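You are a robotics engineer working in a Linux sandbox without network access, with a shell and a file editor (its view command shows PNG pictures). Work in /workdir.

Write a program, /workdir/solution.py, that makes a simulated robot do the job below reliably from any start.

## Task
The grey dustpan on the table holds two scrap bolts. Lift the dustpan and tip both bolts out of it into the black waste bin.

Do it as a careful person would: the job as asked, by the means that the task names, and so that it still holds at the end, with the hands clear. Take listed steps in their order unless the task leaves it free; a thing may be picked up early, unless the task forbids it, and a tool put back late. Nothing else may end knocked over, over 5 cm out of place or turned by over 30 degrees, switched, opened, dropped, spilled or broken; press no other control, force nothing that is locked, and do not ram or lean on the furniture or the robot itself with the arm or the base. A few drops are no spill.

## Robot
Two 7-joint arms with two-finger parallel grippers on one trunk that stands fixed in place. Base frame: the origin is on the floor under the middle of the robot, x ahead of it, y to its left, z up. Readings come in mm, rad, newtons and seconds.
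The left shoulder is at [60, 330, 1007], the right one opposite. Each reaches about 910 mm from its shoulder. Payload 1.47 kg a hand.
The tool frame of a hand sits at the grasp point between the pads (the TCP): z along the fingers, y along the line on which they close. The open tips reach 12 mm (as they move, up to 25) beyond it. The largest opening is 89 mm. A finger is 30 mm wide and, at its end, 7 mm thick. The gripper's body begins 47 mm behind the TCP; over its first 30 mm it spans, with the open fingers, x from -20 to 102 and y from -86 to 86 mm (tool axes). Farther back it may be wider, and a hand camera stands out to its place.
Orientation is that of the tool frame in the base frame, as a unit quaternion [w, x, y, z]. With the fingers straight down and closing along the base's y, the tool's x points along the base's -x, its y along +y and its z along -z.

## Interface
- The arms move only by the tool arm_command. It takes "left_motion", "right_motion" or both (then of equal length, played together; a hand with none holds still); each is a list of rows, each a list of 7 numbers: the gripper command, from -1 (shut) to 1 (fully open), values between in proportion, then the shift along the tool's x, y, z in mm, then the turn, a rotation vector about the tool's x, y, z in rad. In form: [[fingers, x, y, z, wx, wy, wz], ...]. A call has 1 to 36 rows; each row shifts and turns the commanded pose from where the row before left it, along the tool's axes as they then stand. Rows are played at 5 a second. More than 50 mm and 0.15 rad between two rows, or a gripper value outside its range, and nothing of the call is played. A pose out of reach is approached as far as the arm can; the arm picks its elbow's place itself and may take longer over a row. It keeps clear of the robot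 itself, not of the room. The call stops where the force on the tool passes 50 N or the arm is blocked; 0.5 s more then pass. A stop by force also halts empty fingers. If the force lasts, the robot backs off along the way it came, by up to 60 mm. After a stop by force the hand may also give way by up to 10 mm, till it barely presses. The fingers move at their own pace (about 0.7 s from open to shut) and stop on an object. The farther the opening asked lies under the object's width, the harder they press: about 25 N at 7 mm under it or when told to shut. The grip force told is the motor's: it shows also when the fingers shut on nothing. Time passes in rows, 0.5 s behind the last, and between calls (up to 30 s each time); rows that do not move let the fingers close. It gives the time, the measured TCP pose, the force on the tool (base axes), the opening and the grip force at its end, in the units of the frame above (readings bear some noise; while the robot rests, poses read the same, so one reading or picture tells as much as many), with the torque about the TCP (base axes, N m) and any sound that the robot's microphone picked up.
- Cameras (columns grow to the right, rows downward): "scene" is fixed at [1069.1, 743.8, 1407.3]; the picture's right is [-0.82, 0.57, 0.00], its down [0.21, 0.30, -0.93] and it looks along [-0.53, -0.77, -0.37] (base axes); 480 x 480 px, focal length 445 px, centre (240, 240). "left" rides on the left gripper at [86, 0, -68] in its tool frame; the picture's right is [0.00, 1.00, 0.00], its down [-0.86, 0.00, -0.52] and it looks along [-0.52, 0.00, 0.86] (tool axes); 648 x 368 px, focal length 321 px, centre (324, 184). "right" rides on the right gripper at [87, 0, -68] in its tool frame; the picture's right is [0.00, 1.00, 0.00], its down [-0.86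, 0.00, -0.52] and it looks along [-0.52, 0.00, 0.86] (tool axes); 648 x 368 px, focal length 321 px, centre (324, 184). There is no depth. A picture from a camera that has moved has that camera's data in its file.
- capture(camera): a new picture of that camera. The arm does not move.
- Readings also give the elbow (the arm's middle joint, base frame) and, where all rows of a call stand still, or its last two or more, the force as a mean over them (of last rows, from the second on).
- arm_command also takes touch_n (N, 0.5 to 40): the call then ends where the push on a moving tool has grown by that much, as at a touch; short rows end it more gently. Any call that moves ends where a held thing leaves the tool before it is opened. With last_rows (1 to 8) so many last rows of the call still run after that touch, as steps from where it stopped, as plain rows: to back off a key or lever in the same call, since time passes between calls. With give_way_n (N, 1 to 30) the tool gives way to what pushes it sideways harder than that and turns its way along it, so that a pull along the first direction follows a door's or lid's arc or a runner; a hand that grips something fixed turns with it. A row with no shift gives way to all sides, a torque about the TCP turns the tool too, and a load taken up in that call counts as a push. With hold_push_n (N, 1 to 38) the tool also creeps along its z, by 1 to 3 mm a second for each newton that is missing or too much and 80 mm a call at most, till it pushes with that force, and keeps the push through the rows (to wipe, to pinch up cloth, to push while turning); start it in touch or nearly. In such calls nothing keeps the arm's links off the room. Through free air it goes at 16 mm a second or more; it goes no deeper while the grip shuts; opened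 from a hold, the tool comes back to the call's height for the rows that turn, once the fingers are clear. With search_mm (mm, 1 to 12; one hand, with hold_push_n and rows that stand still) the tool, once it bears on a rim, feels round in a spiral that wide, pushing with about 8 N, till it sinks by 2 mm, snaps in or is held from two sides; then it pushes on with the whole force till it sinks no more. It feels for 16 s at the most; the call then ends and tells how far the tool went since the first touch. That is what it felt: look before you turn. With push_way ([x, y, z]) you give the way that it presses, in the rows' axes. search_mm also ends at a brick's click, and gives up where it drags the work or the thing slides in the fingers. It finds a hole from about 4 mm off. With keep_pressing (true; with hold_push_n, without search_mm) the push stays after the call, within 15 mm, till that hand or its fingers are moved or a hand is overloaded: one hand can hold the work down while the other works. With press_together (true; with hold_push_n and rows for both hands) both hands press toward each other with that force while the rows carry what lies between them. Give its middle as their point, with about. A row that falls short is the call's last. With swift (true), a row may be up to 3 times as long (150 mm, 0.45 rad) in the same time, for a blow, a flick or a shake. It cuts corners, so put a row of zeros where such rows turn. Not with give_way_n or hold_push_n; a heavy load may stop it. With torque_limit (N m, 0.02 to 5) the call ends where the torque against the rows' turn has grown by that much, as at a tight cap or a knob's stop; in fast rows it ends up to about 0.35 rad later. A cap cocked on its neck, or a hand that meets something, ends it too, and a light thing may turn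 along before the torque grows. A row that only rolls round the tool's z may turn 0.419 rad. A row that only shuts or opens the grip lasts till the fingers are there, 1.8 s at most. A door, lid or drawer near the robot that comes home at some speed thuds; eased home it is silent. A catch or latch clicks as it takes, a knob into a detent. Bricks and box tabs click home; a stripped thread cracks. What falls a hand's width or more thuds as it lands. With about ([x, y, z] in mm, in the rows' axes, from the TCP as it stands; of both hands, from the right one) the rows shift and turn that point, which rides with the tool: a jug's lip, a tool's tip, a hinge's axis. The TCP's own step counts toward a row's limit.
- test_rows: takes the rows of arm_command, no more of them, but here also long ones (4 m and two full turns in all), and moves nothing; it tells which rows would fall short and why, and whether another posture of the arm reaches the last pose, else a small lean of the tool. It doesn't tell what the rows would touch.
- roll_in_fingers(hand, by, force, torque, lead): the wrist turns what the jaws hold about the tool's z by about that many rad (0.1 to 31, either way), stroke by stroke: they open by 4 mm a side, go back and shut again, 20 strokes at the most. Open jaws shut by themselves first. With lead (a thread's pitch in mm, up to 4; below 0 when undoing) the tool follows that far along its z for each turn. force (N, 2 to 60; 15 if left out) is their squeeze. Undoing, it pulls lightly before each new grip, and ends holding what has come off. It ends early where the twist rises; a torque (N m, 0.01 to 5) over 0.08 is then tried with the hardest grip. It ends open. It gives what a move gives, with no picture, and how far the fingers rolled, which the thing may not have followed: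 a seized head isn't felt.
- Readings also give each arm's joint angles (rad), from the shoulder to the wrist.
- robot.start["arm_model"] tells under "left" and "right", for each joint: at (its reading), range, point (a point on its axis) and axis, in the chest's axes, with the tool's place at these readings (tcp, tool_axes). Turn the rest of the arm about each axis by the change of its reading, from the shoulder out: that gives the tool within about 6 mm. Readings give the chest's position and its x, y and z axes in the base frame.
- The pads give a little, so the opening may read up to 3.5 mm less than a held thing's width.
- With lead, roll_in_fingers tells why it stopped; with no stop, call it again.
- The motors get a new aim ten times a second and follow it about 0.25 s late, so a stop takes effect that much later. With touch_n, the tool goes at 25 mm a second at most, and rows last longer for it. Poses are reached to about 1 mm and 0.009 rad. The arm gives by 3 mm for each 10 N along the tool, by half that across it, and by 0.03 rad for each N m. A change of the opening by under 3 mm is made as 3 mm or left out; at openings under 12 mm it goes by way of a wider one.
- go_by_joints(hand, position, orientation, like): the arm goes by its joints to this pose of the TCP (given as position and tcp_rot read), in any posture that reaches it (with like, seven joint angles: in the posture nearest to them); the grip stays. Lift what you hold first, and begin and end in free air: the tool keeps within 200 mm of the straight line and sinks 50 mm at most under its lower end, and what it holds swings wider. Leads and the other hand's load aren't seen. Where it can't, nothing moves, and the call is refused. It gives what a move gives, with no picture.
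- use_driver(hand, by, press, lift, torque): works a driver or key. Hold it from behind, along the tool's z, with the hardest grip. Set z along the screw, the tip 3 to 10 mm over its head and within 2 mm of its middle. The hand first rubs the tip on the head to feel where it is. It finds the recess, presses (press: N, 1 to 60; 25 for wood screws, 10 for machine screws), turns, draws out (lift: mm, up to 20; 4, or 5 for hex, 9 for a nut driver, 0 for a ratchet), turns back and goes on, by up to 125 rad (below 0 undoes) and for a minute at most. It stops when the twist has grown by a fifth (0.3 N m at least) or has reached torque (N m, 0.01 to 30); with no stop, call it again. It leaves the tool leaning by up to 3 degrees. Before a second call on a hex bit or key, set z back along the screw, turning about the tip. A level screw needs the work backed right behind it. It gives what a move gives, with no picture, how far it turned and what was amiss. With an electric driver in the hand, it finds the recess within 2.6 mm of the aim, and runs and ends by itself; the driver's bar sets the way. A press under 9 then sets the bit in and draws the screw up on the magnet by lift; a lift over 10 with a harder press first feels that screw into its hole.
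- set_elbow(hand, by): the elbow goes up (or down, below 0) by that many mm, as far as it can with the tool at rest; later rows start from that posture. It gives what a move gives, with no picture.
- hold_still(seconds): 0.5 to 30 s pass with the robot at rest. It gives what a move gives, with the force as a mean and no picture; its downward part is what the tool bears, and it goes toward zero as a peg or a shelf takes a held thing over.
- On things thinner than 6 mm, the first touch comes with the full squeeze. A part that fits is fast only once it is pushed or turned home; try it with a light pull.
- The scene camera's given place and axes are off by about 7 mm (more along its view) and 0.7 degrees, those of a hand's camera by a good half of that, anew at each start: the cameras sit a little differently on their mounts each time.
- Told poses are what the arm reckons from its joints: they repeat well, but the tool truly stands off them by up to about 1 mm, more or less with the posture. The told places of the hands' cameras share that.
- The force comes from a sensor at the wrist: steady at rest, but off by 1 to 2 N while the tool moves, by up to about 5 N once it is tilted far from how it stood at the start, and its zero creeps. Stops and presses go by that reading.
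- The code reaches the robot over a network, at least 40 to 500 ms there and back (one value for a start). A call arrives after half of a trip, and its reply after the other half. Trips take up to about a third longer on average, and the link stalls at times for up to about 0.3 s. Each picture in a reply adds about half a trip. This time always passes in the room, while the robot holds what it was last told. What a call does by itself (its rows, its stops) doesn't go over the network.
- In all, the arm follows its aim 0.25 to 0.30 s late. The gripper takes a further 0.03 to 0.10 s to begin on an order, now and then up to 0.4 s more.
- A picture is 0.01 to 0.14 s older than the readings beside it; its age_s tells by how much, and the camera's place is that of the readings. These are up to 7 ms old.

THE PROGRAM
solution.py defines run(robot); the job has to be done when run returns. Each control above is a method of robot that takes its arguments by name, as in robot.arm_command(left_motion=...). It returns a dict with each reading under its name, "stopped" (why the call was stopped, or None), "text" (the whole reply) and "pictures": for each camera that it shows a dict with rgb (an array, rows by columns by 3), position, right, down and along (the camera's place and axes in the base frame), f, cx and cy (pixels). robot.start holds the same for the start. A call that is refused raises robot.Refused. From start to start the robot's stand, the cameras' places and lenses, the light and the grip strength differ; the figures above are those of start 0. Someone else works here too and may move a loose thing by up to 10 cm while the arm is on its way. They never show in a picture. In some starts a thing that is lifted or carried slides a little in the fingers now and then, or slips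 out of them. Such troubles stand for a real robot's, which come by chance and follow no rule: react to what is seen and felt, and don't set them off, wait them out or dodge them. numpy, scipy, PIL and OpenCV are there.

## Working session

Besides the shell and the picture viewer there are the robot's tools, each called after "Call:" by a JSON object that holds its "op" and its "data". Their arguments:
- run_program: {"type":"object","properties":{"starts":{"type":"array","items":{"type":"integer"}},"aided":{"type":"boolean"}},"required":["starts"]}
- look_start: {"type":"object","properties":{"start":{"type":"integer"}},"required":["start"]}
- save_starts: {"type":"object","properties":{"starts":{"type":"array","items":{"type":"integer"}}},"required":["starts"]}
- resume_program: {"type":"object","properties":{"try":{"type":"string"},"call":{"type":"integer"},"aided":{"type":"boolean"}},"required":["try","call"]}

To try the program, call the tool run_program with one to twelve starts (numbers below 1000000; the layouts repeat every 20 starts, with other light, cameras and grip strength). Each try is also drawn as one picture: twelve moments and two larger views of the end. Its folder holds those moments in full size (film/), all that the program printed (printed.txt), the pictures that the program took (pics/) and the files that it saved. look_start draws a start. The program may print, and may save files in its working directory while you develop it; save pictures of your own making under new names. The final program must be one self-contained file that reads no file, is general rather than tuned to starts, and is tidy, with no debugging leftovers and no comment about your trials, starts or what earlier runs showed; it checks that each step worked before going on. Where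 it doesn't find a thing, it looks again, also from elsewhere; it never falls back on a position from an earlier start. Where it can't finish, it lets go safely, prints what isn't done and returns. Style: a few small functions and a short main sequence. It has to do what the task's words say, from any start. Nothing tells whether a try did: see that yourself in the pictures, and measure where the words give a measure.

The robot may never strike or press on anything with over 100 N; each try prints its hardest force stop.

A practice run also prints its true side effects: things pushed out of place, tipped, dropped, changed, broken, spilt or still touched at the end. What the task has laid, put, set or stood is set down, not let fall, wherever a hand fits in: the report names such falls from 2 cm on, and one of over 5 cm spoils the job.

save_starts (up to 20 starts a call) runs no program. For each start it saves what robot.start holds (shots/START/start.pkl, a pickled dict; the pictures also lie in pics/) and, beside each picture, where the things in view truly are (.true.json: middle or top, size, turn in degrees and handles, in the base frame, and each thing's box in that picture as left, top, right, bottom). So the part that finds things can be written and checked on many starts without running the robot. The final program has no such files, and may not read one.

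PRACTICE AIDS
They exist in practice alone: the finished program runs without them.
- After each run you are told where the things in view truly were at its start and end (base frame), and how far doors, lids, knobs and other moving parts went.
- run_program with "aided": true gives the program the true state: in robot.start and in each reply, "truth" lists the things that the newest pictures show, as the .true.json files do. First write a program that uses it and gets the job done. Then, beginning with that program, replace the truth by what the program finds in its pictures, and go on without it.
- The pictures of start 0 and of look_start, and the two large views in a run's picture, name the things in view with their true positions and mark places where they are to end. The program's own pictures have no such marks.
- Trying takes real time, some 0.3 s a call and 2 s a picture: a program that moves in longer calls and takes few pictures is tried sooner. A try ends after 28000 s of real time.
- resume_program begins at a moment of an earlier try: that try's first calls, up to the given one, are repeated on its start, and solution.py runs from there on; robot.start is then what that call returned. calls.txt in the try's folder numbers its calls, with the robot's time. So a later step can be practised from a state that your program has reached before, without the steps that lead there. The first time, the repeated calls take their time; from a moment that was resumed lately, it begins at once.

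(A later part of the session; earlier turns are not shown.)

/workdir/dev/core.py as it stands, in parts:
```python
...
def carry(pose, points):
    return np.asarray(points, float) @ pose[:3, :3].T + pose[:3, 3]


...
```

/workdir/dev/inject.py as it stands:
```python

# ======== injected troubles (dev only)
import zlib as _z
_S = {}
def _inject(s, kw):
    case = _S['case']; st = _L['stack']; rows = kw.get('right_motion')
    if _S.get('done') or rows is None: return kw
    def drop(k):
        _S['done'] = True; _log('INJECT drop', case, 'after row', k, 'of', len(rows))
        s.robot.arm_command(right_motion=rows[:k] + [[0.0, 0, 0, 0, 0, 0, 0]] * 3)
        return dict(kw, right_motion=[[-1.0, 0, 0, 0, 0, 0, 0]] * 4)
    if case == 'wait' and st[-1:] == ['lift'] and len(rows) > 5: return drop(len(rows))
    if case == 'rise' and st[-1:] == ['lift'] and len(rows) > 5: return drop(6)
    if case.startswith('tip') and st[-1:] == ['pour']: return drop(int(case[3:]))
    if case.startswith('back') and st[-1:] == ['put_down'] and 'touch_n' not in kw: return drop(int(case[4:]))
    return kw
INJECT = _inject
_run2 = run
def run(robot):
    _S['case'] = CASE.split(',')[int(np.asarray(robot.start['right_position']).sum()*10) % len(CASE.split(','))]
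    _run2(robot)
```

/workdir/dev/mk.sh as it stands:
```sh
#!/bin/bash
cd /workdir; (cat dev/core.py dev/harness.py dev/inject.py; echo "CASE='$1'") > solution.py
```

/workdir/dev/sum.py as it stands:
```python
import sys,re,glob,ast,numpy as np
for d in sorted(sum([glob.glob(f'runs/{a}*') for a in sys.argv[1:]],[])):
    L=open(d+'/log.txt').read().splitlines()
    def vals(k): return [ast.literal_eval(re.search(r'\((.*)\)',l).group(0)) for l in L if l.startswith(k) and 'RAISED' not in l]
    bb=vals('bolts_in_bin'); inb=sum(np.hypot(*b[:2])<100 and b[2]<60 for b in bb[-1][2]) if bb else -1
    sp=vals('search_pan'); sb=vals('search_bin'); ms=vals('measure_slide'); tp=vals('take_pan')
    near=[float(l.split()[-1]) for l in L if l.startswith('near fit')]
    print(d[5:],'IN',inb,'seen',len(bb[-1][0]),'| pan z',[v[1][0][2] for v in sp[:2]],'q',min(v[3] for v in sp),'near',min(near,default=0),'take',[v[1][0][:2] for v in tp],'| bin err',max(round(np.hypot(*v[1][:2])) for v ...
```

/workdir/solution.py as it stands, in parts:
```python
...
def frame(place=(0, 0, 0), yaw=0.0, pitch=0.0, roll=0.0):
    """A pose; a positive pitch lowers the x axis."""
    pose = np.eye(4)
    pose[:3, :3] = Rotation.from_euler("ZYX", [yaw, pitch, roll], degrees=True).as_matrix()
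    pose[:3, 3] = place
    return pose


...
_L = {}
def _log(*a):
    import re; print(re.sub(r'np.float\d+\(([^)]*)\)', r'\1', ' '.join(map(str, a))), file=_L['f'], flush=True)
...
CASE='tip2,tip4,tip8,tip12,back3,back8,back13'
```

```bash
cd /workdir; sed -n '/INJECT/,$p' runs/015_start132/log.txt | cut -c1-220; ls runs/015_start132; cat runs/015_start132/printed.txt
```

```text
INJECT drop tip2 after row 2 of 15
   mv 35.1 4 [531, 10, 1121] w 0.0 Fz -0.1 pan [624.0, 64.0, 802.0] -81.0 0 bin [709, -197] [[530, 79, 782], [519, 59, 788]]   
pour RAISED the pan slipped out of the fingers
   mv 36.7 3 [531, 10, 1121] w 40.0 Fz -0.1 pan [624.0, 64.0, 802.0] -81.0 0 bin [709, -197] [[530, 79, 782], [519, 59, 788]]   
   mv 37.9 2 [531, 9, 1200] w 40.0 Fz -0.2 pan [624.0, 64.0, 802.0] -81.0 0 bin [709, -197] [[530, 79, 782], [519, 59, 788]]   
   mv 40.7 7 [556, 115, 1130] w 88.9 Fz -0.1 pan [624.0, 64.0, 802.0] -81.0 0 bin [709, -197] [[530, 79, 782], [519, 59, 788]]   
search_pan ('err', ([6, -7, -1], -0.5), 'q', 0.95) 0.64s
   mv 44.0 4 [535, -60, 1128] w 88.9 Fz -0.2 pan [624.0, 64.0, 802.0] -81.0 0 bin [709, -197] [[530, 79, 782], [519, 59, 788]]   
search_pan ('err', ([5, -7, 0], -0.4), 'q', 0.93) 0.72s
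bolts_in_pan ([[-183.0, -104.0]], 'true', [[-206.0, -86.0, 12.0], [-188.0, -99.0, 18.0]]) 0.40s
   mv 47.1 4 [595, -215, 1130] w 88.9 Fz -0.1 pan [624.0, 64.0, 802.0] -81.0 0 bin [709, -197] [[530, 79, 782], [519, 59, 788]]   
search_bin ('err', [-4, -6, 0], 'q', 0.93, 'span', 450) 0.08s
bolts_in_bin ([], 'true', [[-175.0, 282.0, 12.0], [-186.0, 262.0, 18.0]]) 0.12s
choose_grip 20 0.00s
   mv 51.2 13 [505, 13, 882] w 40.0 Fz -0.3 pan [624.0, 64.0, 802.0] -81.0 0 bin [709, -197] [[530, 79, 782], [519, 59, 788]]   
near fit err ([2, -3, 3], -0.8) q 0.9
   mv 56.9 25 [508, 18, 801] w 40.0 Fz 1.0 pan [624.0, 64.0, 802.0] -81.0 0 bin [709, -197] [[530, 79, 782], [519, 59, 787]]  stopped in row 24 (right hand): the force on the tool changed by as much as 
   mv 58.5 1 [508, 18, 804] w 40.3 Fz 0.1 pan [624.0, 64.0, 802.0] -81.0 0 bin [709, -197] [[530, 79, 782], [519, 59, 788]]   
   mv 60.1 3 [508, 17, 805] w 2.9 Fz 1.8 pan [623.0, 63.0, 802.0] -82.0 0 bin [709, -197] [[530, 79, 782], [515, 59, 787]]   
take_pan ('err', ([3, 1, 1], 0.0)) 0.11s
search_bin ('err', [-10, -2, 0], 'q', 0.89, 'span', 135) 0.08s
plan_pour ([699, -178, 1084], -69.3) 0.00s
   mv 62.1 2 [508, 17, 822] w 3.1 Fz -3.1 pan [623.0, 62.0, 817.0] -82.0 1 bin [710, -198] [[530, 78, 798], [515, 58, 804]]   
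measure_slide ('pinch', [-0.1, -0.0, -1.1], 'pitch', 0.7, 'match', 0.93) 0.06s
   mv 64.6 7 [486, 41, 1105] w 3.1 Fz -3.0 pan [588.0, 110.0, 1098.0] -69.0 6 bin [710, -198] [[495, 105, 1076], [488, 83, 1084]]   
measure_slide ('pinch', [-0.3, -0.0, -1.1], 'pitch', 0.7, 'match', 0.52) 0.05s
search_bin ('err', [-8, -5, 0], 'q', 0.86, 'span', 135) 0.07s
   mv 69.1 15 [601, -259, 1220] w 3.1 Fz -2.6 pan [713.0, -213.0, 1247.0] 126.0 91 bin [710, -199] [[660, -258, 783], [789, -178, 780]] thud, thud  
   mv 74.5 20 [519, 229, 855] w 3.1 Fz -2.5 pan [640.0, 257.0, 851.0] -90.0 1 bin [710, -199] [[660, -258, 783], [789, -178, 780]]   
measure_slide ('pinch', [0.1, 0.0, -0.5], 'pitch', 0.3, 'match', 0.63) 0.06s
   mv 78.0 15 [519, 229, 805] w 2.9 Fz -1.6 pan [639.0, 256.0, 802.0] -91.0 0 bin [710, -199] []  stopped in row 13 (right hand): the force on the tool changed by as much as 
measure_slide ('pinch', [0.1, 0.0, -0.3], 'pitch', 0.3, 'match', 0.64) 0.06s
   mv 80.9 3 [519, 230, 805] w 40.0 Fz 0.1 pan [639.0, 256.0, 802.0] -91.0 0 bin [710, -199] []   
   mv 82.1 2 [518, 229, 884] w 40.0 Fz 0.1 pan [639.0, 256.0, 802.0] -91.0 0 bin [710, -199] []   
   mv 84.3 7 [558, 117, 1132] w 88.4 Fz 0.3 pan [639.0, 256.0, 802.0] -91.0 0 bin [710, -199] []   
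search_pan ('err', ([6, -2, 0], 0.0), 'q', 0.95) 0.71s
bolts_in_pan ([], 'true', []) 0.24s
   mv 88.0 8 [599, -223, 1128] w 88.4 Fz 0.2 pan [639.0, 256.0, 802.0] -91.0 0 bin [710, -199] []   
search_bin ('err', [-5, -5, 0], 'q', 0.92, 'span', 450) 0.10s
bolts_in_bin ([[-43.0, -61.0], [82.0, 25.0]], 'true', [[-45.0, -54.0, 13.0], [84.0, 26.0, 10.0]]) 0.29s
   mv 90.3 3 [598, -222, 1249] w 88.4 Fz 0.3 pan [639.0, 256.0, 802.0] -91.0 0 bin [710, -199] [[660, -258, 783], [789, -178, 780]]   
calls.txt
caps.pkl
film
film.png
log.txt
pics
printed.txt
solution.py
Setback: the pan slipped out of the fingers
Done: both bolts are in the bin, and the dustpan is back in its place.
```

View /workdir/runs/015_start132/film.png

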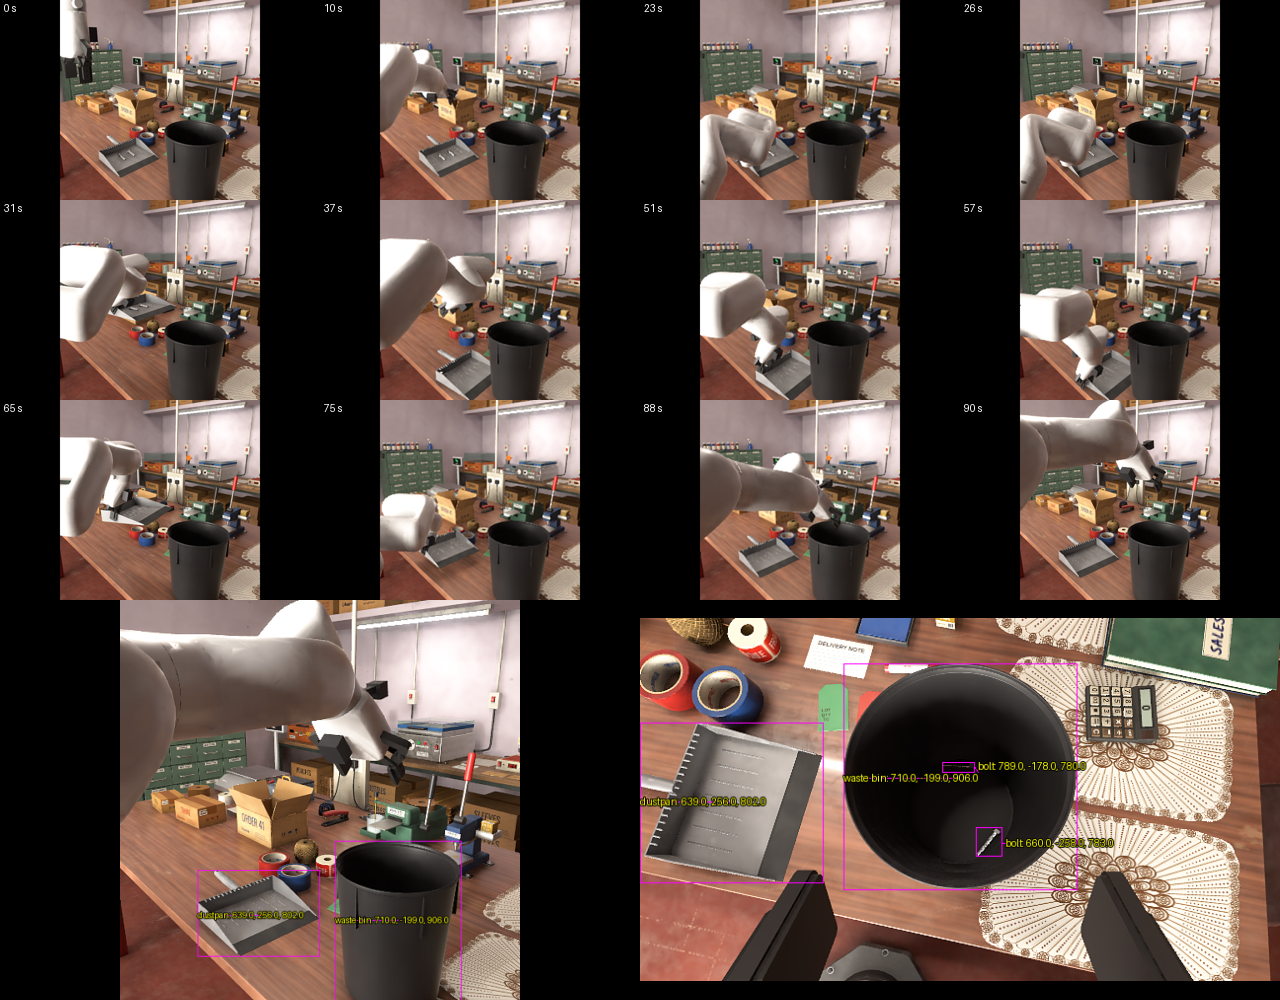

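```bash
cd /workdir; cat >> dev/inject.py <<'E'

def _once(name, case, after):
    f = globals()[name]
    def g(*a, **k):
        r = f(*a, **k)
        if _S['case'].startswith(case) and not _S.get('done'):
            r2 = after(r, *a)
            if r2 is not False:
                _S['done'] = True; _log('INJECT', _S['case']); return r2
        return r
    globals()[name] = g
def _way(d):
    a = np.radians(float(_S['case'].split(':')[1])); return frame((d * np.cos(a), d * np.sin(a), 0))
def _pan(r, arms, table): table.pan = _way(90) @ table.pan
def _bin(r, arms, table): table.bin = _way(95) @ table.bin
def _bin2(r, hold, table, *a): table.bin = _way(95) @ table.bin
def _near(r, *a):
    return (_way(20) @ r[0], r[1]) if _L['stack'][-1:] == ['take_pan'] else False
def _blind(r, *a): return (r[0], 0.1)
_once('inspect_bin', 'pan:', _pan); _once('inspect_bin', 'bin:', _bin); _once('lift', 'late:', _bin2)
_once('fit', 'near:', _near); _once('search_pan', 'blindpan', _blind); _once('search_bin', 'blindbin', _blind)
E
python - <<'E'
s=open('/workdir/dev/inject.py').read()
s=s.replace("CASE.split(',')[int(np.asarray(robot.start['right_position']).sum()*10) % len(CASE.split(','))]","_next_case()")
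s+='''
def _next_case():
    import os
    cases = CASE.split(',')
    return cases[_z.crc32(str(_S['seed']).encode()) % len(cases)]
'''
s=s.replace("    _S['case'] = _next_case()","    _S['seed'] = robot.start['right_position']; _S['case'] = _next_case()")
open('/workdir/dev/inject.py','w').write(s)
E
dev/mk.sh pan:0,pan:90,pan:180,pan:270,bin:0,bin:100,bin:200,bin:280,late:45,late:225,near:0,near:180,blindpan,blindbin; tail -30 solution.py
```

```text
def run(robot):
    _S['seed'] = robot.start['right_position']; _S['case'] = _next_case()
    _run2(robot)

def _once(name, case, after):
    f = globals()[name]
    def g(*a, **k):
        r = f(*a, **k)
        if _S['case'].startswith(case) and not _S.get('done'):
            r2 = after(r, *a)
            if r2 is not False:
                _S['done'] = True; _log('INJECT', _S['case']); return r2
        return r
    globals()[name] = g
def _way(d):
    a = np.radians(float(_S['case'].split(':')[1])); return frame((d * np.cos(a), d * np.sin(a), 0))
def _pan(r, arms, table): table.pan = _way(90) @ table.pan
def _bin(r, arms, table): table.bin = _way(95) @ table.bin
def _bin2(r, hold, table, *a): table.bin = _way(95) @ table.bin
def _near(r, *a):
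    return (_way(20) @ r[0], r[1]) if _L['stack'][-1:] == ['take_pan'] else False
def _blind(r, *a): return (r[0], 0.1)
_once('inspect_bin', 'pan:', _pan); _once('inspect_bin', 'bin:', _bin); _once('lift', 'late:', _bin2)
_once('fit', 'near:', _near); _once('search_pan', 'blindpan', _blind); _once('search_bin', 'blindbin', _blind)

def _next_case():
    import os
    cases = CASE.split(',')
    return cases[_z.crc32(str(_S['seed']).encode()) % len(cases)]
CASE='pan:0,pan:90,pan:180,pan:270,bin:0,bin:100,bin:200,bin:280,late:45,late:225,near:0,near:180,blindpan,blindbin'
```

Call:
{"op": "run_program", "data": {"starts": [138,139,140,141,142,143,144,145,146,147,148,149], "aided": true}}

```text
start 138: the program ran to its end; ended at 119 s after 76 calls; force stops 0; side effects: none; picture: runs/016_start138/film.png
truly, at the start (base frame, mm): dustpan middle [690.0, 258.0, 802.0], turned -90.0 degrees; waste bin middle [755.0, -186.0, 906.0], turned -90.0 degrees; bolt middle [720.0, 220.0, 782.0], turned -90.0 degrees; bolt middle [660.0, 220.0, 782.0], turned -90.0 degrees
truly, at the end (base frame, mm): dustpan middle [691.0, 259.0, 802.0], turned -90.0 degrees; waste bin middle [760.0, -187.0, 906.0], turned -88.0 degrees; bolt middle [813.0, -182.0, 781.0], turned 115.0 degrees; bolt middle [718.0, -136.0, 780.0], turned -95.0 degrees
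Setback: the fingers did not feel the pan's floor
Done: both bolts are in the bin, and the dustpan is back in its place.

start 139: the program ran to its end; ended at 163 s after 106 calls; force stops 0; side effects: none; picture: runs/016_start139/film.png
truly, at the start (base frame, mm): dustpan middle [690.0, 208.0, 802.0], turned -90.0 degrees; waste bin middle [755.0, -236.0, 906.0], turned -90.0 degrees; bolt middle [720.0, 170.0, 782.0], turned -90.0 degrees; bolt middle [660.0, 170.0, 782.0], turned -90.0 degrees
truly, at the end (base frame, mm): dustpan middle [690.0, 208.0, 802.0], turned -90.0 degrees; waste bin middle [753.0, -236.0, 906.0], turned -91.0 degrees; bolt middle [771.0, -299.0, 803.0], turned 63.0 degrees; bolt middle [732.0, -230.0, 781.0], turned -121.0 degrees
Setback: the pan did not come up with the fingers
Setback: the pan did not come up with the fingers
Done: both bolts are in the bin, and the dustpan is back in its place.

start 140: the program ran to its end; ended at 57 s after 39 calls; force stops 0; side effects: none; picture: runs/016_start140/film.png
truly, at the start (base frame, mm): dustpan middle [640.0, 258.0, 802.0], turned -90.0 degrees; waste bin middle [705.0, -186.0, 906.0], turned -90.0 degrees; bolt middle [670.0, 220.0, 782.0], turned -90.0 degrees; bolt middle [610.0, 220.0, 782.0], turned -90.0 degrees
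truly, at the end (base frame, mm): dustpan middle [633.0, 259.0, 802.0], turned -90.0 degrees; waste bin middle [705.0, -186.0, 906.0], turned -90.0 degrees; bolt middle [705.0, -244.0, 781.0], turned 146.0 degrees; bolt middle [677.0, -245.0, 787.0], turned -147.0 degrees
Done: both bolts are in the bin, and the dustpan is back in its place.

start 141: the program ran to its end; ended at 186 s after 128 calls; force stops 0; side effects: none; picture: runs/016_start141/film.png
truly, at the start (base frame, mm): dustpan middle [690.0, 258.0, 802.0], turned -90.0 degrees; waste bin middle [755.0, -186.0, 906.0], turned -90.0 degrees; bolt middle [720.0, 220.0, 782.0], turned -90.0 degrees; bolt middle [660.0, 220.0, 782.0], turned -90.0 degrees
truly, at the end (base frame, mm): dustpan middle [692.0, 258.0, 802.0], turned -90.0 degrees; waste bin middle [755.0, -186.0, 906.0], turned -90.0 degrees; bolt middle [744.0, -259.0, 781.0], turned -152.0 degrees; bolt middle [701.0, -242.0, 784.0], turned 134.0 degrees
Setback: the pan slipped out of the fingers
Setback: the pan slipped out of the fingers
Setback: the pan slipped out of the fingers
Done: both bolts are in the bin, and the dustpan is back in its place.

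start 142: the program ran to its end; ended at 61 s after 39 calls; force stops 0; side effects: none; picture: runs/016_start142/film.png
truly, at the start (base frame, mm): dustpan middle [690.0, 208.0, 802.0], turned -90.0 degrees; waste bin middle [755.0, -236.0, 906.0], turned -90.0 degrees; bolt middle [720.0, 170.0, 782.0], turned -90.0 degrees; bolt middle [660.0, 170.0, 782.0], turned -90.0 degrees
truly, at the end (base frame, mm): dustpan middle [692.0, 207.0, 802.0], turned -90.0 degrees; waste bin middle [756.0, -237.0, 906.0], turned -90.0 degrees; bolt middle [783.0, -170.0, 782.0], turned 147.0 degrees; bolt middle [773.0, -268.0, 784.0], turned -169.0 degrees
Done: both bolts are in the bin, and the dustpan is back in its place.

start 143: the program ran to its end; ended at 56 s after 39 calls; force stops 0; side effects: none; picture: runs/016_start143/film.png
truly, at the start (base frame, mm): dustpan middle [640.0, 258.0, 802.0], turned -90.0 degrees; waste bin middle [705.0, -186.0, 906.0], turned -90.0 degrees; bolt middle [670.0, 220.0, 782.0], turned -90.0 degrees; bolt middle [610.0, 220.0, 782.0], turned -90.0 degrees
truly, at the end (base frame, mm): dustpan middle [624.0, 258.0, 802.0], turned -89.0 degrees; waste bin middle [706.0, -186.0, 906.0], turned -90.0 degrees; bolt middle [766.0, -231.0, 781.0], turned -106.0 degrees; bolt middle [732.0, -174.0, 781.0], turned -47.0 degrees
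Done: both bolts are in the bin, and the dustpan is back in its place.

start 144: the program ran to its end; ended at 121 s after 76 calls; force stops 0; side effects: none; picture: runs/016_start144/film.png
truly, at the start (base frame, mm): dustpan middle [690.0, 258.0, 802.0], turned -90.0 degrees; waste bin middle [755.0, -186.0, 906.0], turned -90.0 degrees; bolt middle [720.0, 220.0, 782.0], turned -90.0 degrees; bolt middle [660.0, 220.0, 782.0], turned -90.0 degrees
truly, at the end (base frame, mm): dustpan middle [688.0, 255.0, 802.0], turned -90.0 degrees; waste bin middle [757.0, -187.0, 906.0], turned -90.0 degrees; bolt middle [699.0, -219.0, 780.0], turned -156.0 degrees; bolt middle [726.0, -158.0, 780.0], turned 160.0 degrees
Setback: the fingers did not feel the pan's floor
Done: both bolts are in the bin, and the dustpan is back in its place.

start 145: the program ran to its end; ended at 68 s after 53 calls; force stops 0; side effects: none; picture: runs/016_start145/film.png
truly, at the start (base frame, mm): dustpan middle [690.0, 208.0, 802.0], turned -90.0 degrees; waste bin middle [755.0, -236.0, 906.0], turned -90.0 degrees; bolt middle [720.0, 170.0, 782.0], turned -90.0 degrees; bolt middle [660.0, 170.0, 782.0], turned -90.0 degrees
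truly, at the end (base frame, mm): dustpan middle [691.0, 208.0, 802.0], turned -89.0 degrees; waste bin middle [757.0, -235.0, 906.0], turned -90.0 degrees; bolt middle [795.0, -282.0, 781.0], turned -164.0 degrees; bolt middle [755.0, -246.0, 780.0], turned -164.0 degrees
Setback: the pan is no longer where it was seen
Done: both bolts are in the bin, and the dustpan is back in its place.

start 146: the program ran to its end; ended at 62 s after 39 calls; force stops 0; side effects: none; picture: runs/016_start146/film.png
truly, at the start (base frame, mm): dustpan middle [640.0, 258.0, 802.0], turned -90.0 degrees; waste bin middle [705.0, -186.0, 906.0], turned -90.0 degrees; bolt middle [670.0, 220.0, 782.0], turned -90.0 degrees; bolt middle [610.0, 220.0, 782.0], turned -90.0 degrees
truly, at the end (base frame, mm): dustpan middle [638.0, 257.0, 802.0], turned -90.0 degrees; waste bin middle [706.0, -187.0, 906.0], turned -90.0 degrees; bolt middle [722.0, -168.0, 782.0], turned -83.0 degrees; bolt middle [679.0, -257.0, 804.0], turned -54.0 degrees
Done: both bolts are in the bin, and the dustpan is back in its place.

start 147: the program ran to its end; ended at 74 s after 53 calls; force stops 0; side effects: none; picture: runs/016_start147/film.png
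truly, at the start (base frame, mm): dustpan middle [690.0, 258.0, 802.0], turned -90.0 degrees; waste bin middle [755.0, -186.0, 906.0], turned -90.0 degrees; bolt middle [720.0, 220.0, 782.0], turned -90.0 degrees; bolt middle [660.0, 220.0, 782.0], turned -90.0 degrees
truly, at the end (base frame, mm): dustpan middle [681.0, 256.0, 802.0], turned -90.0 degrees; waste bin middle [754.0, -185.0, 906.0], turned -90.0 degrees; bolt middle [699.0, -224.0, 781.0], turned 74.0 degrees; bolt middle [765.0, -133.0, 781.0], turned -38.0 degrees
Setback: the pan is no longer where it was seen
Done: both bolts are in the bin, and the dustpan is back in its place.

start 148: the program ran to its end; ended at 70 s after 45 calls; force stops 0; side effects: none; picture: runs/016_start148/film.png
truly, at the start (base frame, mm): dustpan middle [690.0, 208.0, 802.0], turned -90.0 degrees; waste bin middle [755.0, -236.0, 906.0], turned -90.0 degrees; bolt middle [720.0, 170.0, 782.0], turned -90.0 degrees; bolt middle [660.0, 170.0, 782.0], turned -90.0 degrees
truly, at the end (base frame, mm): dustpan middle [690.0, 207.0, 802.0], turned -90.0 degrees; waste bin middle [756.0, -238.0, 906.0], turned -90.0 degrees; bolt middle [688.0, -226.0, 780.0], turned 119.0 degrees; bolt middle [783.0, -240.0, 780.0], turned 99.0 degrees
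Done: both bolts are in the bin, and the dustpan is back in its place.

start 149: the program ran to its end; ended at 131 s after 86 calls; force stops 0; side effects: none; picture: runs/016_start149/film.png
truly, at the start (base frame, mm): dustpan middle [640.0, 258.0, 802.0], turned -90.0 degrees; waste bin middle [705.0, -186.0, 906.0], turned -90.0 degrees; bolt middle [670.0, 220.0, 782.0], turned -90.0 degrees; bolt middle [610.0, 220.0, 782.0], turned -90.0 degrees
truly, at the end (base frame, mm): dustpan middle [620.0, 257.0, 802.0], turned -90.0 degrees; waste bin middle [705.0, -186.0, 906.0], turned -90.0 degrees; bolt middle [708.0, -233.0, 784.0], turned 113.0 degrees; bolt middle [668.0, -228.0, 781.0], turned 82.0 degrees
Setback: the pan did not come up with the fingers
Done: both bolts are in the bin, and the dustpan is back in its place.
```

```bash
cd /workdir; grep INJECT runs/016*/log.txt; python dev/sum.py 016 | cut -c1-330; for s in 141; do grep -v "^search_bin\|^bolts_in\|^search_pan" runs/016_start$s/log.txt | cut -c1-210; done
```

```text
runs/016_start138/log.txt:INJECT near:180
runs/016_start139/log.txt:INJECT late:45
runs/016_start140/log.txt:INJECT bin:0
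runs/016_start141/log.txt:INJECT late:45
runs/016_start142/log.txt:INJECT bin:280
runs/016_start143/log.txt:INJECT near:180
runs/016_start144/log.txt:INJECT near:180
runs/016_start145/log.txt:INJECT pan:270
runs/016_start146/log.txt:INJECT bin:100
runs/016_start147/log.txt:INJECT pan:270
runs/016_start148/log.txt:INJECT blindpan
runs/016_start149/log.txt:INJECT near:180
016_start138 IN 2 seen 2 | pan z [-3, 0] q 0.95 near 0.92 take [[-1, -1], [-1, -3]] | bin err 13 q 0.91 | sunk [1, 1, 1, 1, 1, 1, 1] m 0.82  ["take_pan RAISED the fingers did not feel the pan's floor"]
016_start139 IN 2 seen 2 | pan z [-1, 1] q 0.95 near 0.91 take [[-4, 0], [-4, 1], [-4, 1], [-5, -1]] | bin err 3 q 0.94 | sunk [18, 18, 0, 1, 10, 8, 21, 21, 1, 0, 0] m 0.73  ['lift RAISED the pan did not come up with the fingers', 'lift RAISED the pan did not come up with the fingers']
016_start140 IN 2 seen 2 | pan z [-6, -3] q 0.92 near 0.79 take [[-1, 0]] | bin err 10 q 0.92 | sunk [2, 1, 2, 0] m 0.79  []
016_start141 IN 2 seen 2 | pan z [-1, 0] q 0.93 near 0.82 take [[0, 0], [1, -2], [0, -2], [1, 1], [2, 1]] | bin err 8 q 0.89 | sunk [5, 1, 0, 1, 0, 10, 9, 2, 2, 1] m 0.74  ['lift RAISED the pan slipped out of the fingers', 'lift RAISED the pan slipped out of the fingers', 'lift RAISED the pan slipped out of the fingers']
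016_start142 IN 2 seen 2 | pan z [-5, -4] q 0.95 near 0.94 take [[0, 1]] | bin err 3 q 0.87 | sunk [1, 1, 2, 2] m 0.84  []
016_start143 IN 2 seen 2 | pan z [-1, 1] q 0.84 near 0.81 take [[0, -1]] | bin err 7 q 0.83 | sunk [1, 0, 2, 2] m 0.8  []
016_start144 IN 2 seen 2 | pan z [-5, -1] q 0.86 near 0.89 take [[-1, 0], [-2, -2]] | bin err 9 q 0.83 | sunk [2, 2, 7, 7, 1, 1, 1] m 0.76  ["take_pan RAISED the fingers did not feel the pan's floor"]
016_start145 IN 2 seen 2 | pan z [-3, 2] q 0.92 near 0.26 take [[-3, 1]] | bin err 5 q 0.85 | sunk [2, 1, 10, 8] m 0.67  ['take_pan RAISED the pan is no longer where it was seen']
016_start146 IN 2 seen 2 | pan z [1, 2] q 0.93 near 0.87 take [[-1, 1]] | bin err 6 q 0.93 | sunk [1, 9, 1, 1] m 0.68  []
016_start147 IN 2 seen 2 | pan z [-2, 2] q 0.93 near 0.35 take [[-3, 0]] | bin err 11 q 0.73 | sunk [2, 2, 2, 1] m 0.81  ['take_pan RAISED the pan is no longer where it was seen']
016_start148 IN 2 seen 2 | pan z [3, 5] q 0.93 near 0.92 take [[2, -1]] | bin err 13 q 0.84 | sunk [1, 0, 2, 2] m 0.83  []
016_start149 IN 2 seen 2 | pan z [2, 1] q 0.91 near 0.72 take [[2, -1], [2, 0], [0, 1]] | bin err 9 q 0.76 | sunk [17, 18, 1, 1, 4, 4, 1, 1, 0] m 0.76  ['lift RAISED the pan did not come up with the fingers']
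   mv 4.6 16 [302, -109, 1300] w 88.9 Fz -0.3 pan [690.0, 258.0, 802.0] -90.0 0 bin [755, -186] [[720, 220, 782], [660, 220, 782]]   
   mv 11.7 18 [608, 124, 1128] w 88.9 Fz -0.6 pan [690.0, 258.0, 802.0] -90.0 0 bin [755, -186] [[720, 220, 782], [660, 220, 782]]   
   mv 16.1 8 [648, -212, 1128] w 88.9 Fz -0.3 pan [690.0, 258.0, 802.0] -90.0 0 bin [755, -186] [[720, 220, 782], [660, 220, 782]]   
choose_grip 45 0.00s
   mv 21.1 14 [571, 227, 885] w 39.5 Fz -1.6 pan [690.0, 258.0, 802.0] -90.0 0 bin [755, -186] [[720, 220, 782], [660, 220, 782]]   
near fit err ([2, 1, -2], -0.2) q 0.89
   mv 27.2 27 [570, 231, 800] w 39.5 Fz -0.3 pan [690.0, 258.0, 802.0] -90.0 0 bin [755, -186] [[720, 220, 782], [660, 220, 782]]  stopped in row 25 (right hand): the force on the tool changed by as much as 
   mv 28.2 1 [570, 231, 803] w 39.5 Fz -1.0 pan [690.0, 258.0, 802.0] -90.0 0 bin [755, -186] [[720, 220, 782], [660, 220, 782]]   
   mv 29.9 3 [570, 231, 803] w 2.8 Fz -0.8 pan [691.0, 258.0, 802.0] -90.0 0 bin [755, -186] [[721, 220, 782], [661, 220, 782]]   
take_pan ('err', ([0, 0, -3], 0.1)) 0.14s
plan_pour ([721, -169, 1081], -85.3) 0.00s
   mv 33.0 3 [569, 231, 821] w 3.1 Fz -4.7 pan [691.0, 259.0, 815.0] -90.0 2 bin [755, -186] [[720, 221, 793], [661, 221, 795]]   
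measure_slide ('pinch', [-0.2, 0.0, -4.6], 'pitch', 2.3, 'match', 0.9) 0.07s
   mv 35.1 8 [572, 183, 963] w 0.0 Fz -1.6 pan [674.0, 268.0, 802.0] -85.0 0 bin [755, -186] [[724, 229, 782], [639, 226, 781]]  stopped in row 5 (right hand): the held thing left the tool; the commanded  
lift RAISED the pan slipped out of the fingers
pour RAISED the pan slipped out of the fingers
   mv 36.8 3 [572, 183, 963] w 39.9 Fz -0.9 pan [674.0, 268.0, 802.0] -85.0 0 bin [755, -186] [[724, 229, 782], [639, 226, 781]]   
   mv 38.0 2 [572, 183, 1042] w 39.9 Fz -1.2 pan [674.0, 268.0, 802.0] -85.0 0 bin [755, -186] [[724, 229, 782], [639, 226, 781]]   
   mv 40.4 7 [607, 119, 1130] w 88.9 Fz -0.6 pan [674.0, 268.0, 802.0] -85.0 0 bin [755, -186] [[724, 229, 782], [639, 226, 781]]   
   mv 44.4 7 [648, -212, 1127] w 88.9 Fz 0.2 pan [674.0, 268.0, 802.0] -85.0 0 bin [755, -186] [[724, 229, 782], [639, 226, 781]]   
choose_grip 45 0.00s
   mv 49.5 15 [559, 226, 883] w 39.9 Fz -1.4 pan [674.0, 268.0, 802.0] -85.0 0 bin [755, -186] [[724, 229, 782], [639, 226, 781]]   
near fit err ([2, 0, -1], -0.5) q 0.82
   mv 55.6 27 [557, 231, 800] w 39.9 Fz -0.2 pan [674.0, 268.0, 802.0] -85.0 0 bin [755, -186] [[724, 229, 782], [639, 226, 781]]  stopped in row 25 (right hand): the force on the tool changed by as much as 
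   mv 56.6 1 [557, 231, 802] w 39.9 Fz -0.8 pan [674.0, 268.0, 802.0] -85.0 0 bin [755, -186] [[724, 229, 782], [639, 226, 781]]   
   mv 58.3 3 [557, 231, 802] w 2.8 Fz -0.9 pan [676.0, 268.0, 802.0] -85.0 0 bin [755, -186] [[726, 228, 782], [640, 226, 781]]   
take_pan ('err', ([1, -2, -2], -0.4)) 0.13s
plan_pour ([723, -171, 1081], -83.5) 0.00s
   mv 61.2 3 [556, 230, 820] w 3.1 Fz -4.3 pan [675.0, 267.0, 818.0] -85.0 1 bin [755, -186] [[725, 228, 797], [639, 225, 798]]   
measure_slide ('pinch', [-0.7, 0.0, -1.1], 'pitch', 0.3, 'match', 0.97) 0.06s
   mv 63.2 8 [560, 205, 920] w 0.0 Fz -0.8 pan [677.0, 270.0, 802.0] -86.0 0 bin [755, -186] [[727, 230, 782], [629, 223, 779]]  stopped in row 4 (right hand): the held thing left the tool; the commanded  
lift RAISED the pan slipped out of the fingers
pour RAISED the pan slipped out of the fingers
   mv 65.0 3 [560, 205, 920] w 39.9 Fz -0.8 pan [677.0, 270.0, 802.0] -86.0 0 bin [755, -186] [[727, 230, 782], [629, 223, 779]]   
   mv 66.1 2 [560, 205, 999] w 39.9 Fz -1.4 pan [677.0, 270.0, 802.0] -86.0 0 bin [755, -186] [[727, 230, 782], [629, 223, 779]]   
   mv 68.4 7 [597, 128, 1130] w 88.9 Fz -0.5 pan [677.0, 270.0, 802.0] -86.0 0 bin [755, -186] [[727, 230, 782], [629, 223, 779]]   
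   mv 72.4 8 [649, -214, 1128] w 88.9 Fz -0.2 pan [677.0, 270.0, 802.0] -86.0 0 bin [755, -186] [[727, 230, 782], [629, 223, 779]]   
choose_grip 45 0.00s
   mv 78.2 15 [562, 231, 885] w 40.2 Fz -0.9 pan [677.0, 270.0, 802.0] -86.0 0 bin [755, -186] [[727, 230, 782], [629, 223, 779]]   
near fit err ([1, 1, -2], -0.4) q 0.89
   mv 84.3 27 [560, 235, 800] w 40.2 Fz -0.3 pan [677.0, 270.0, 802.0] -86.0 0 bin [755, -186] [[727, 230, 782], [629, 223, 779]]  stopped in row 25 (right hand): the force on the tool changed by as much as 
   mv 86.1 1 [560, 236, 802] w 40.2 Fz -0.6 pan [677.0, 270.0, 802.0] -86.0 0 bin [755, -186] [[727, 230, 782], [629, 223, 779]]   
   mv 87.8 3 [559, 236, 802] w 2.8 Fz -0.1 pan [679.0, 270.0, 802.0] -86.0 0 bin [755, -186] [[728, 229, 782], [630, 223, 779]]   
take_pan ('err', ([0, -2, -1], -0.5)) 0.10s
plan_pour ([731, -169, 1081], -82.6) 0.00s
   mv 90.5 2 [560, 235, 820] w 3.1 Fz -3.5 pan [679.0, 270.0, 818.0] -86.0 1 bin [755, -186] [[729, 230, 798], [631, 222, 796]]   
measure_slide ('pinch', [-0.2, 0.0, -0.5], 'pitch', 0.3, 'match', 0.97) 0.05s
   mv 92.7 8 [563, 196, 940] w 0.0 Fz -0.5 pan [668.0, 280.0, 802.0] -85.0 0 bin [755, -186] [[727, 239, 782], [632, 237, 779]]  stopped in row 4 (right hand): the held thing left the tool; the commanded  
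lift RAISED the pan slipped out of the fingers
pour RAISED the pan slipped out of the fingers
   mv 94.5 3 [564, 196, 940] w 39.9 Fz -0.8 pan [668.0, 280.0, 802.0] -85.0 0 bin [755, -186] [[727, 239, 782], [632, 237, 779]]   
   mv 95.8 2 [563, 196, 1020] w 39.9 Fz -0.1 pan [668.0, 280.0, 802.0] -85.0 0 bin [755, -186] [[727, 239, 782], [632, 237, 779]]   
   mv 98.1 7 [600, 131, 1130] w 88.9 Fz -0.3 pan [668.0, 280.0, 802.0] -85.0 0 bin [755, -186] [[727, 239, 782], [632, 237, 779]]   
   mv 102.0 8 [647, -212, 1128] w 88.9 Fz 0.3 pan [668.0, 280.0, 802.0] -85.0 0 bin [755, -186] [[727, 239, 782], [632, 237, 779]]   
choose_grip 45 0.00s
   mv 107.2 15 [552, 236, 884] w 39.9 Fz -0.8 pan [668.0, 280.0, 802.0] -85.0 0 bin [755, -186] [[727, 239, 782], [632, 237, 779]]   
near fit err ([2, 2, -2], 0.1) q 0.86
   mv 113.3 27 [552, 241, 800] w 39.9 Fz -0.3 pan [668.0, 280.0, 802.0] -85.0 0 bin [755, -186] [[727, 239, 782], [632, 237, 779]]  stopped in row 24 (right hand): the force on the tool changed by as much as 
   mv 114.2 1 [552, 241, 802] w 40.2 Fz -0.7 pan [668.0, 280.0, 802.0] -85.0 0 bin [755, -186] [[727, 239, 782], [632, 237, 779]]   
   mv 115.9 3 [552, 242, 802] w 2.8 Fz -0.3 pan [670.0, 280.0, 802.0] -85.0 0 bin [755, -186] [[729, 240, 782], [634, 237, 779]]   
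take_pan ('err', ([1, 1, -2], 0.3)) 0.11s
plan_pour ([724, -172, 1081], -82.8) 0.00s
   mv 118.5 2 [551, 241, 820] w 3.1 Fz -4.2 pan [669.0, 280.0, 818.0] -84.0 1 bin [755, -186] [[728, 240, 798], [633, 236, 797]]   
measure_slide ('pinch', [-0.3, -0.0, -1.1], 'pitch', 0.7, 'match', 0.97) 0.05s
   mv 121.2 8 [567, 92, 1104] w 3.1 Fz -4.0 pan [683.0, 135.0, 1100.0] -82.0 6 bin [755, -186] [[744, 95, 1085], [650, 88, 1082]]   
INJECT late:45
measure_slide ('pinch', [-0.3, 0.0, -0.2], 'pitch', -0.3, 'match', 0.87) 0.05s
plan_pour ([723, -166, 1081], -82.9) 0.00s
   mv 127.2 15 [607, -220, 1219] w 3.1 Fz -4.6 pan [727.0, -204.0, 1241.0] 102.0 93 bin [755, -186] [[744, -259, 781], [701, -242, 784]] thud, thud  
   mv 131.9 19 [569, 232, 854] w 3.1 Fz -3.5 pan [690.0, 255.0, 845.0] -89.0 6 bin [755, -186] [[744, -259, 781], [701, -242, 784]]   
measure_slide ('pinch', [5.6, 0.0, -9.9], 'pitch', 5.3, 'match', 0.74) 0.05s
   mv 135.5 14 [569, 238, 810] w 2.8 Fz -1.1 pan [691.0, 258.0, 802.0] -90.0 0 bin [755, -186] [[744, -259, 781], [701, -242, 784]]  stopped in row 12 (right hand): the force on the tool changed by as much as 
measure_slide ('pinch', [6.1, -0.0, -9.0], 'pitch', 5.0, 'match', 0.74) 0.05s
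   mv 138.6 3 [570, 238, 810] w 39.9 Fz -0.4 pan [690.0, 258.0, 802.0] -90.0 0 bin [755, -186] [[744, -259, 781], [701, -242, 784]]   
   mv 139.8 2 [570, 237, 888] w 39.9 Fz -1.6 pan [690.0, 258.0, 802.0] -90.0 0 bin [755, -186] [[744, -259, 781], [701, -242, 784]]   
   mv 142.7 7 [606, 124, 1128] w 88.9 Fz -0.1 pan [648.0, 339.0, 802.0] -90.0 0 bin [755, -186] [[744, -259, 781], [701, -242, 784]]   
   mv 145.8 2 [573, 191, 1130] w 88.9 Fz 0.1 pan [648.0, 339.0, 802.0] -90.0 0 bin [755, -186] [[744, -259, 781], [701, -242, 784]]   
   mv 149.8 9 [647, -209, 1127] w 88.9 Fz 0.8 pan [648.0, 339.0, 802.0] -90.0 0 bin [755, -186] [[744, -259, 781], [701, -242, 784]]   
choose_grip 45 0.00s
   mv 154.9 15 [530, 307, 881] w 39.9 Fz -1.0 pan [648.0, 339.0, 802.0] -90.0 0 bin [755, -186] [[744, -259, 781], [701, -242, 784]]   
near fit err ([1, 0, -2], -0.5) q 0.86
   mv 160.9 26 [529, 312, 800] w 39.9 Fz -0.1 pan [648.0, 339.0, 802.0] -90.0 0 bin [755, -186] [[744, -259, 781], [701, -242, 784]]  stopped in row 24 (right hand): the force on the tool changed by as much as 
   mv 161.9 1 [529, 312, 802] w 39.9 Fz -0.9 pan [648.0, 339.0, 802.0] -90.0 0 bin [755, -186] [[744, -259, 781], [701, -242, 784]]   
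   mv 164.0 3 [529, 312, 802] w 2.8 Fz -0.9 pan [651.0, 339.0, 802.0] -90.0 0 bin [755, -186] [[744, -259, 781], [701, -242, 784]]   
take_pan ('err', ([2, 1, -1], 0.5)) 0.10s
   mv 165.6 2 [529, 312, 820] w 3.1 Fz -3.0 pan [650.0, 339.0, 818.0] -90.0 1 bin [755, -186] [[744, -259, 781], [701, -242, 784]]   
measure_slide ('pinch', [-0.5, 0.0, -1.6], 'pitch', 1.0, 'match', 0.98) 0.05s
   mv 167.3 2 [529, 312, 874] w 3.1 Fz -3.5 pan [650.0, 340.0, 871.0] -90.0 3 bin [755, -186] [[744, -259, 781], [701, -242, 784]]   
   mv 169.4 3 [570, 232, 855] w 3.1 Fz -3.2 pan [692.0, 260.0, 853.0] -90.0 1 bin [755, -186] [[744, -259, 781], [701, -242, 784]]   
measure_slide ('pinch', [-0.5, 0.0, -1.6], 'pitch', 1.0, 'match', 0.98) 0.05s
   mv 173.2 15 [570, 230, 803] w 3.1 Fz -2.3 pan [691.0, 258.0, 802.0] -90.0 0 bin [755, -186] [[744, -259, 781], [701, -242, 784]]  stopped in row 13 (right hand): the force on the tool changed by as much as 
measure_slide ('pinch', [-0.5, 0.0, -1.4], 'pitch', 1.0, 'match', 0.98) 0.05s
   mv 175.9 3 [569, 231, 802] w 39.9 Fz -0.4 pan [692.0, 258.0, 802.0] -90.0 0 bin [755, -186] [[744, -259, 781], [701, -242, 784]]   
   mv 177.2 2 [569, 231, 881] w 39.9 Fz -0.6 pan [692.0, 258.0, 802.0] -90.0 0 bin [755, -186] [[744, -259, 781], [701, -242, 784]]   
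   mv 179.3 7 [608, 125, 1128] w 88.5 Fz 0.0 pan [692.0, 258.0, 802.0] -90.0 0 bin [755, -186] [[744, -259, 781], [701, -242, 784]]   
   mv 183.1 8 [648, -213, 1128] w 88.5 Fz 0.2 pan [692.0, 258.0, 802.0] -90.0 0 bin [755, -186] [[744, -259, 781], [701, -242, 784]]   
   mv 185.5 3 [648, -214, 1246] w 88.5 Fz -0.4 pan [692.0, 258.0, 802.0] -90.0 0 bin [755, -186] [[744, -259, 781], [701, -242, 784]]   
```

```bash
cd /workdir; cat > dev/t14.py <<'E'
import glob,re,ast,numpy as np,sys
sys.path.insert(0,'dev')
from core import *
out=[];ends=[]
for d in sorted(glob.glob('runs/01[0-9]*')+glob.glob('runs/02*')):
    try: L=open(d+'/log.txt').read().splitlines()
    except: continue
    for i,l in enumerate(L):
        m=re.match(r'\s+mv ([\d.]+) (\d+) (\[.*?\]) w ([\d.]+) Fz \S+ pan (\[.*?\]) (\S+) (\S+) bin (\[.*?\]) (\[.*\])',l)
        if not m: continue
        tcp=ast.literal_eval(m[3]); pan=ast.literal_eval(m[5]); b=ast.literal_eval(m[9])
        if 1090<tcp[2]<1115 and 1<float(m[4])<6 and len(b)==2 and b[0][2]>1000:
            P=frame(pan,float(m[6]))@frame((171.5,0,0))
            q=carry(inv(P),b)
            s=re.search(r"'pinch', (\[.*?\]), 'pitch', (\S+),",L[i+1]) or re.search(r"'pinch', (\[.*?\]), 'pitch', (\S+),",L[i+2])
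            out.append((q[:,0].max().round(),q[:,1].round().tolist(),d[5:],m[7],s and s[1],s and s[2]))
out.sort(reverse=True)
print(len(out))
for o in out[:14]: print(o)
E
python dev/t14.py
```

```text
58
(np.float64(-93.0), [110.0, 95.0], '013_start101', '2', '[-3.1, 0.0, -11.0]', '5.3')
(np.float64(-123.0), [55.0, -39.0], '016_start141', '6', '[-0.3, 0.0, -0.2]', '-0.3')
(np.float64(-127.0), [45.0, -29.0], '011_start101', '2', '[-1.0, 0.0, -3.6]', '2.3')
(np.float64(-127.0), [31.0, -37.0], '014_start125', '5', '[-0.1, -0.0, -1.2]', '0.7')
(np.float64(-128.0), [70.0, -23.0], '012_start117', '3', '[-0.2, 0.0, -3.1]', '2.3')
(np.float64(-129.0), [41.0, -29.0], '012_start119', '5', '[-0.3, 0.0, -0.4]', '-0.3')
(np.float64(-129.0), [34.0, -38.0], '014_start124', '3', '[-0.7, 0.0, -4.7]', '2.3')
(np.float64(-130.0), [24.0, -25.0], '014_start126', '6', '[-0.3, -0.0, -1.4]', '0.7')
(np.float64(-131.0), [32.0, -29.0], '011_start111', '6', '[-0.2, -0.0, 0.2]', '-0.7')
(np.float64(-131.0), [31.0, -28.0], '016_start140', '6', '[-0.6, 0.0, -0.7]', '-0.3')
(np.float64(-131.0), [31.0, -29.0], '013_start125', '6', '[-0.8, 0.0, -0.9]', '-0.0')
(np.float64(-131.0), [31.0, -29.0], '012_start114', '6', '[-0.3, 0.0, -0.7]', '-0.3')
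(np.float64(-131.0), [31.0, -29.0], '011_start110', '1', '[-0.2, -0.0, -5.8]', '5.0')
(np.float64(-131.0), [31.0, -29.0], '011_start102', '6', '[-2.8, 0.0, -8.8]', '7.3')
```

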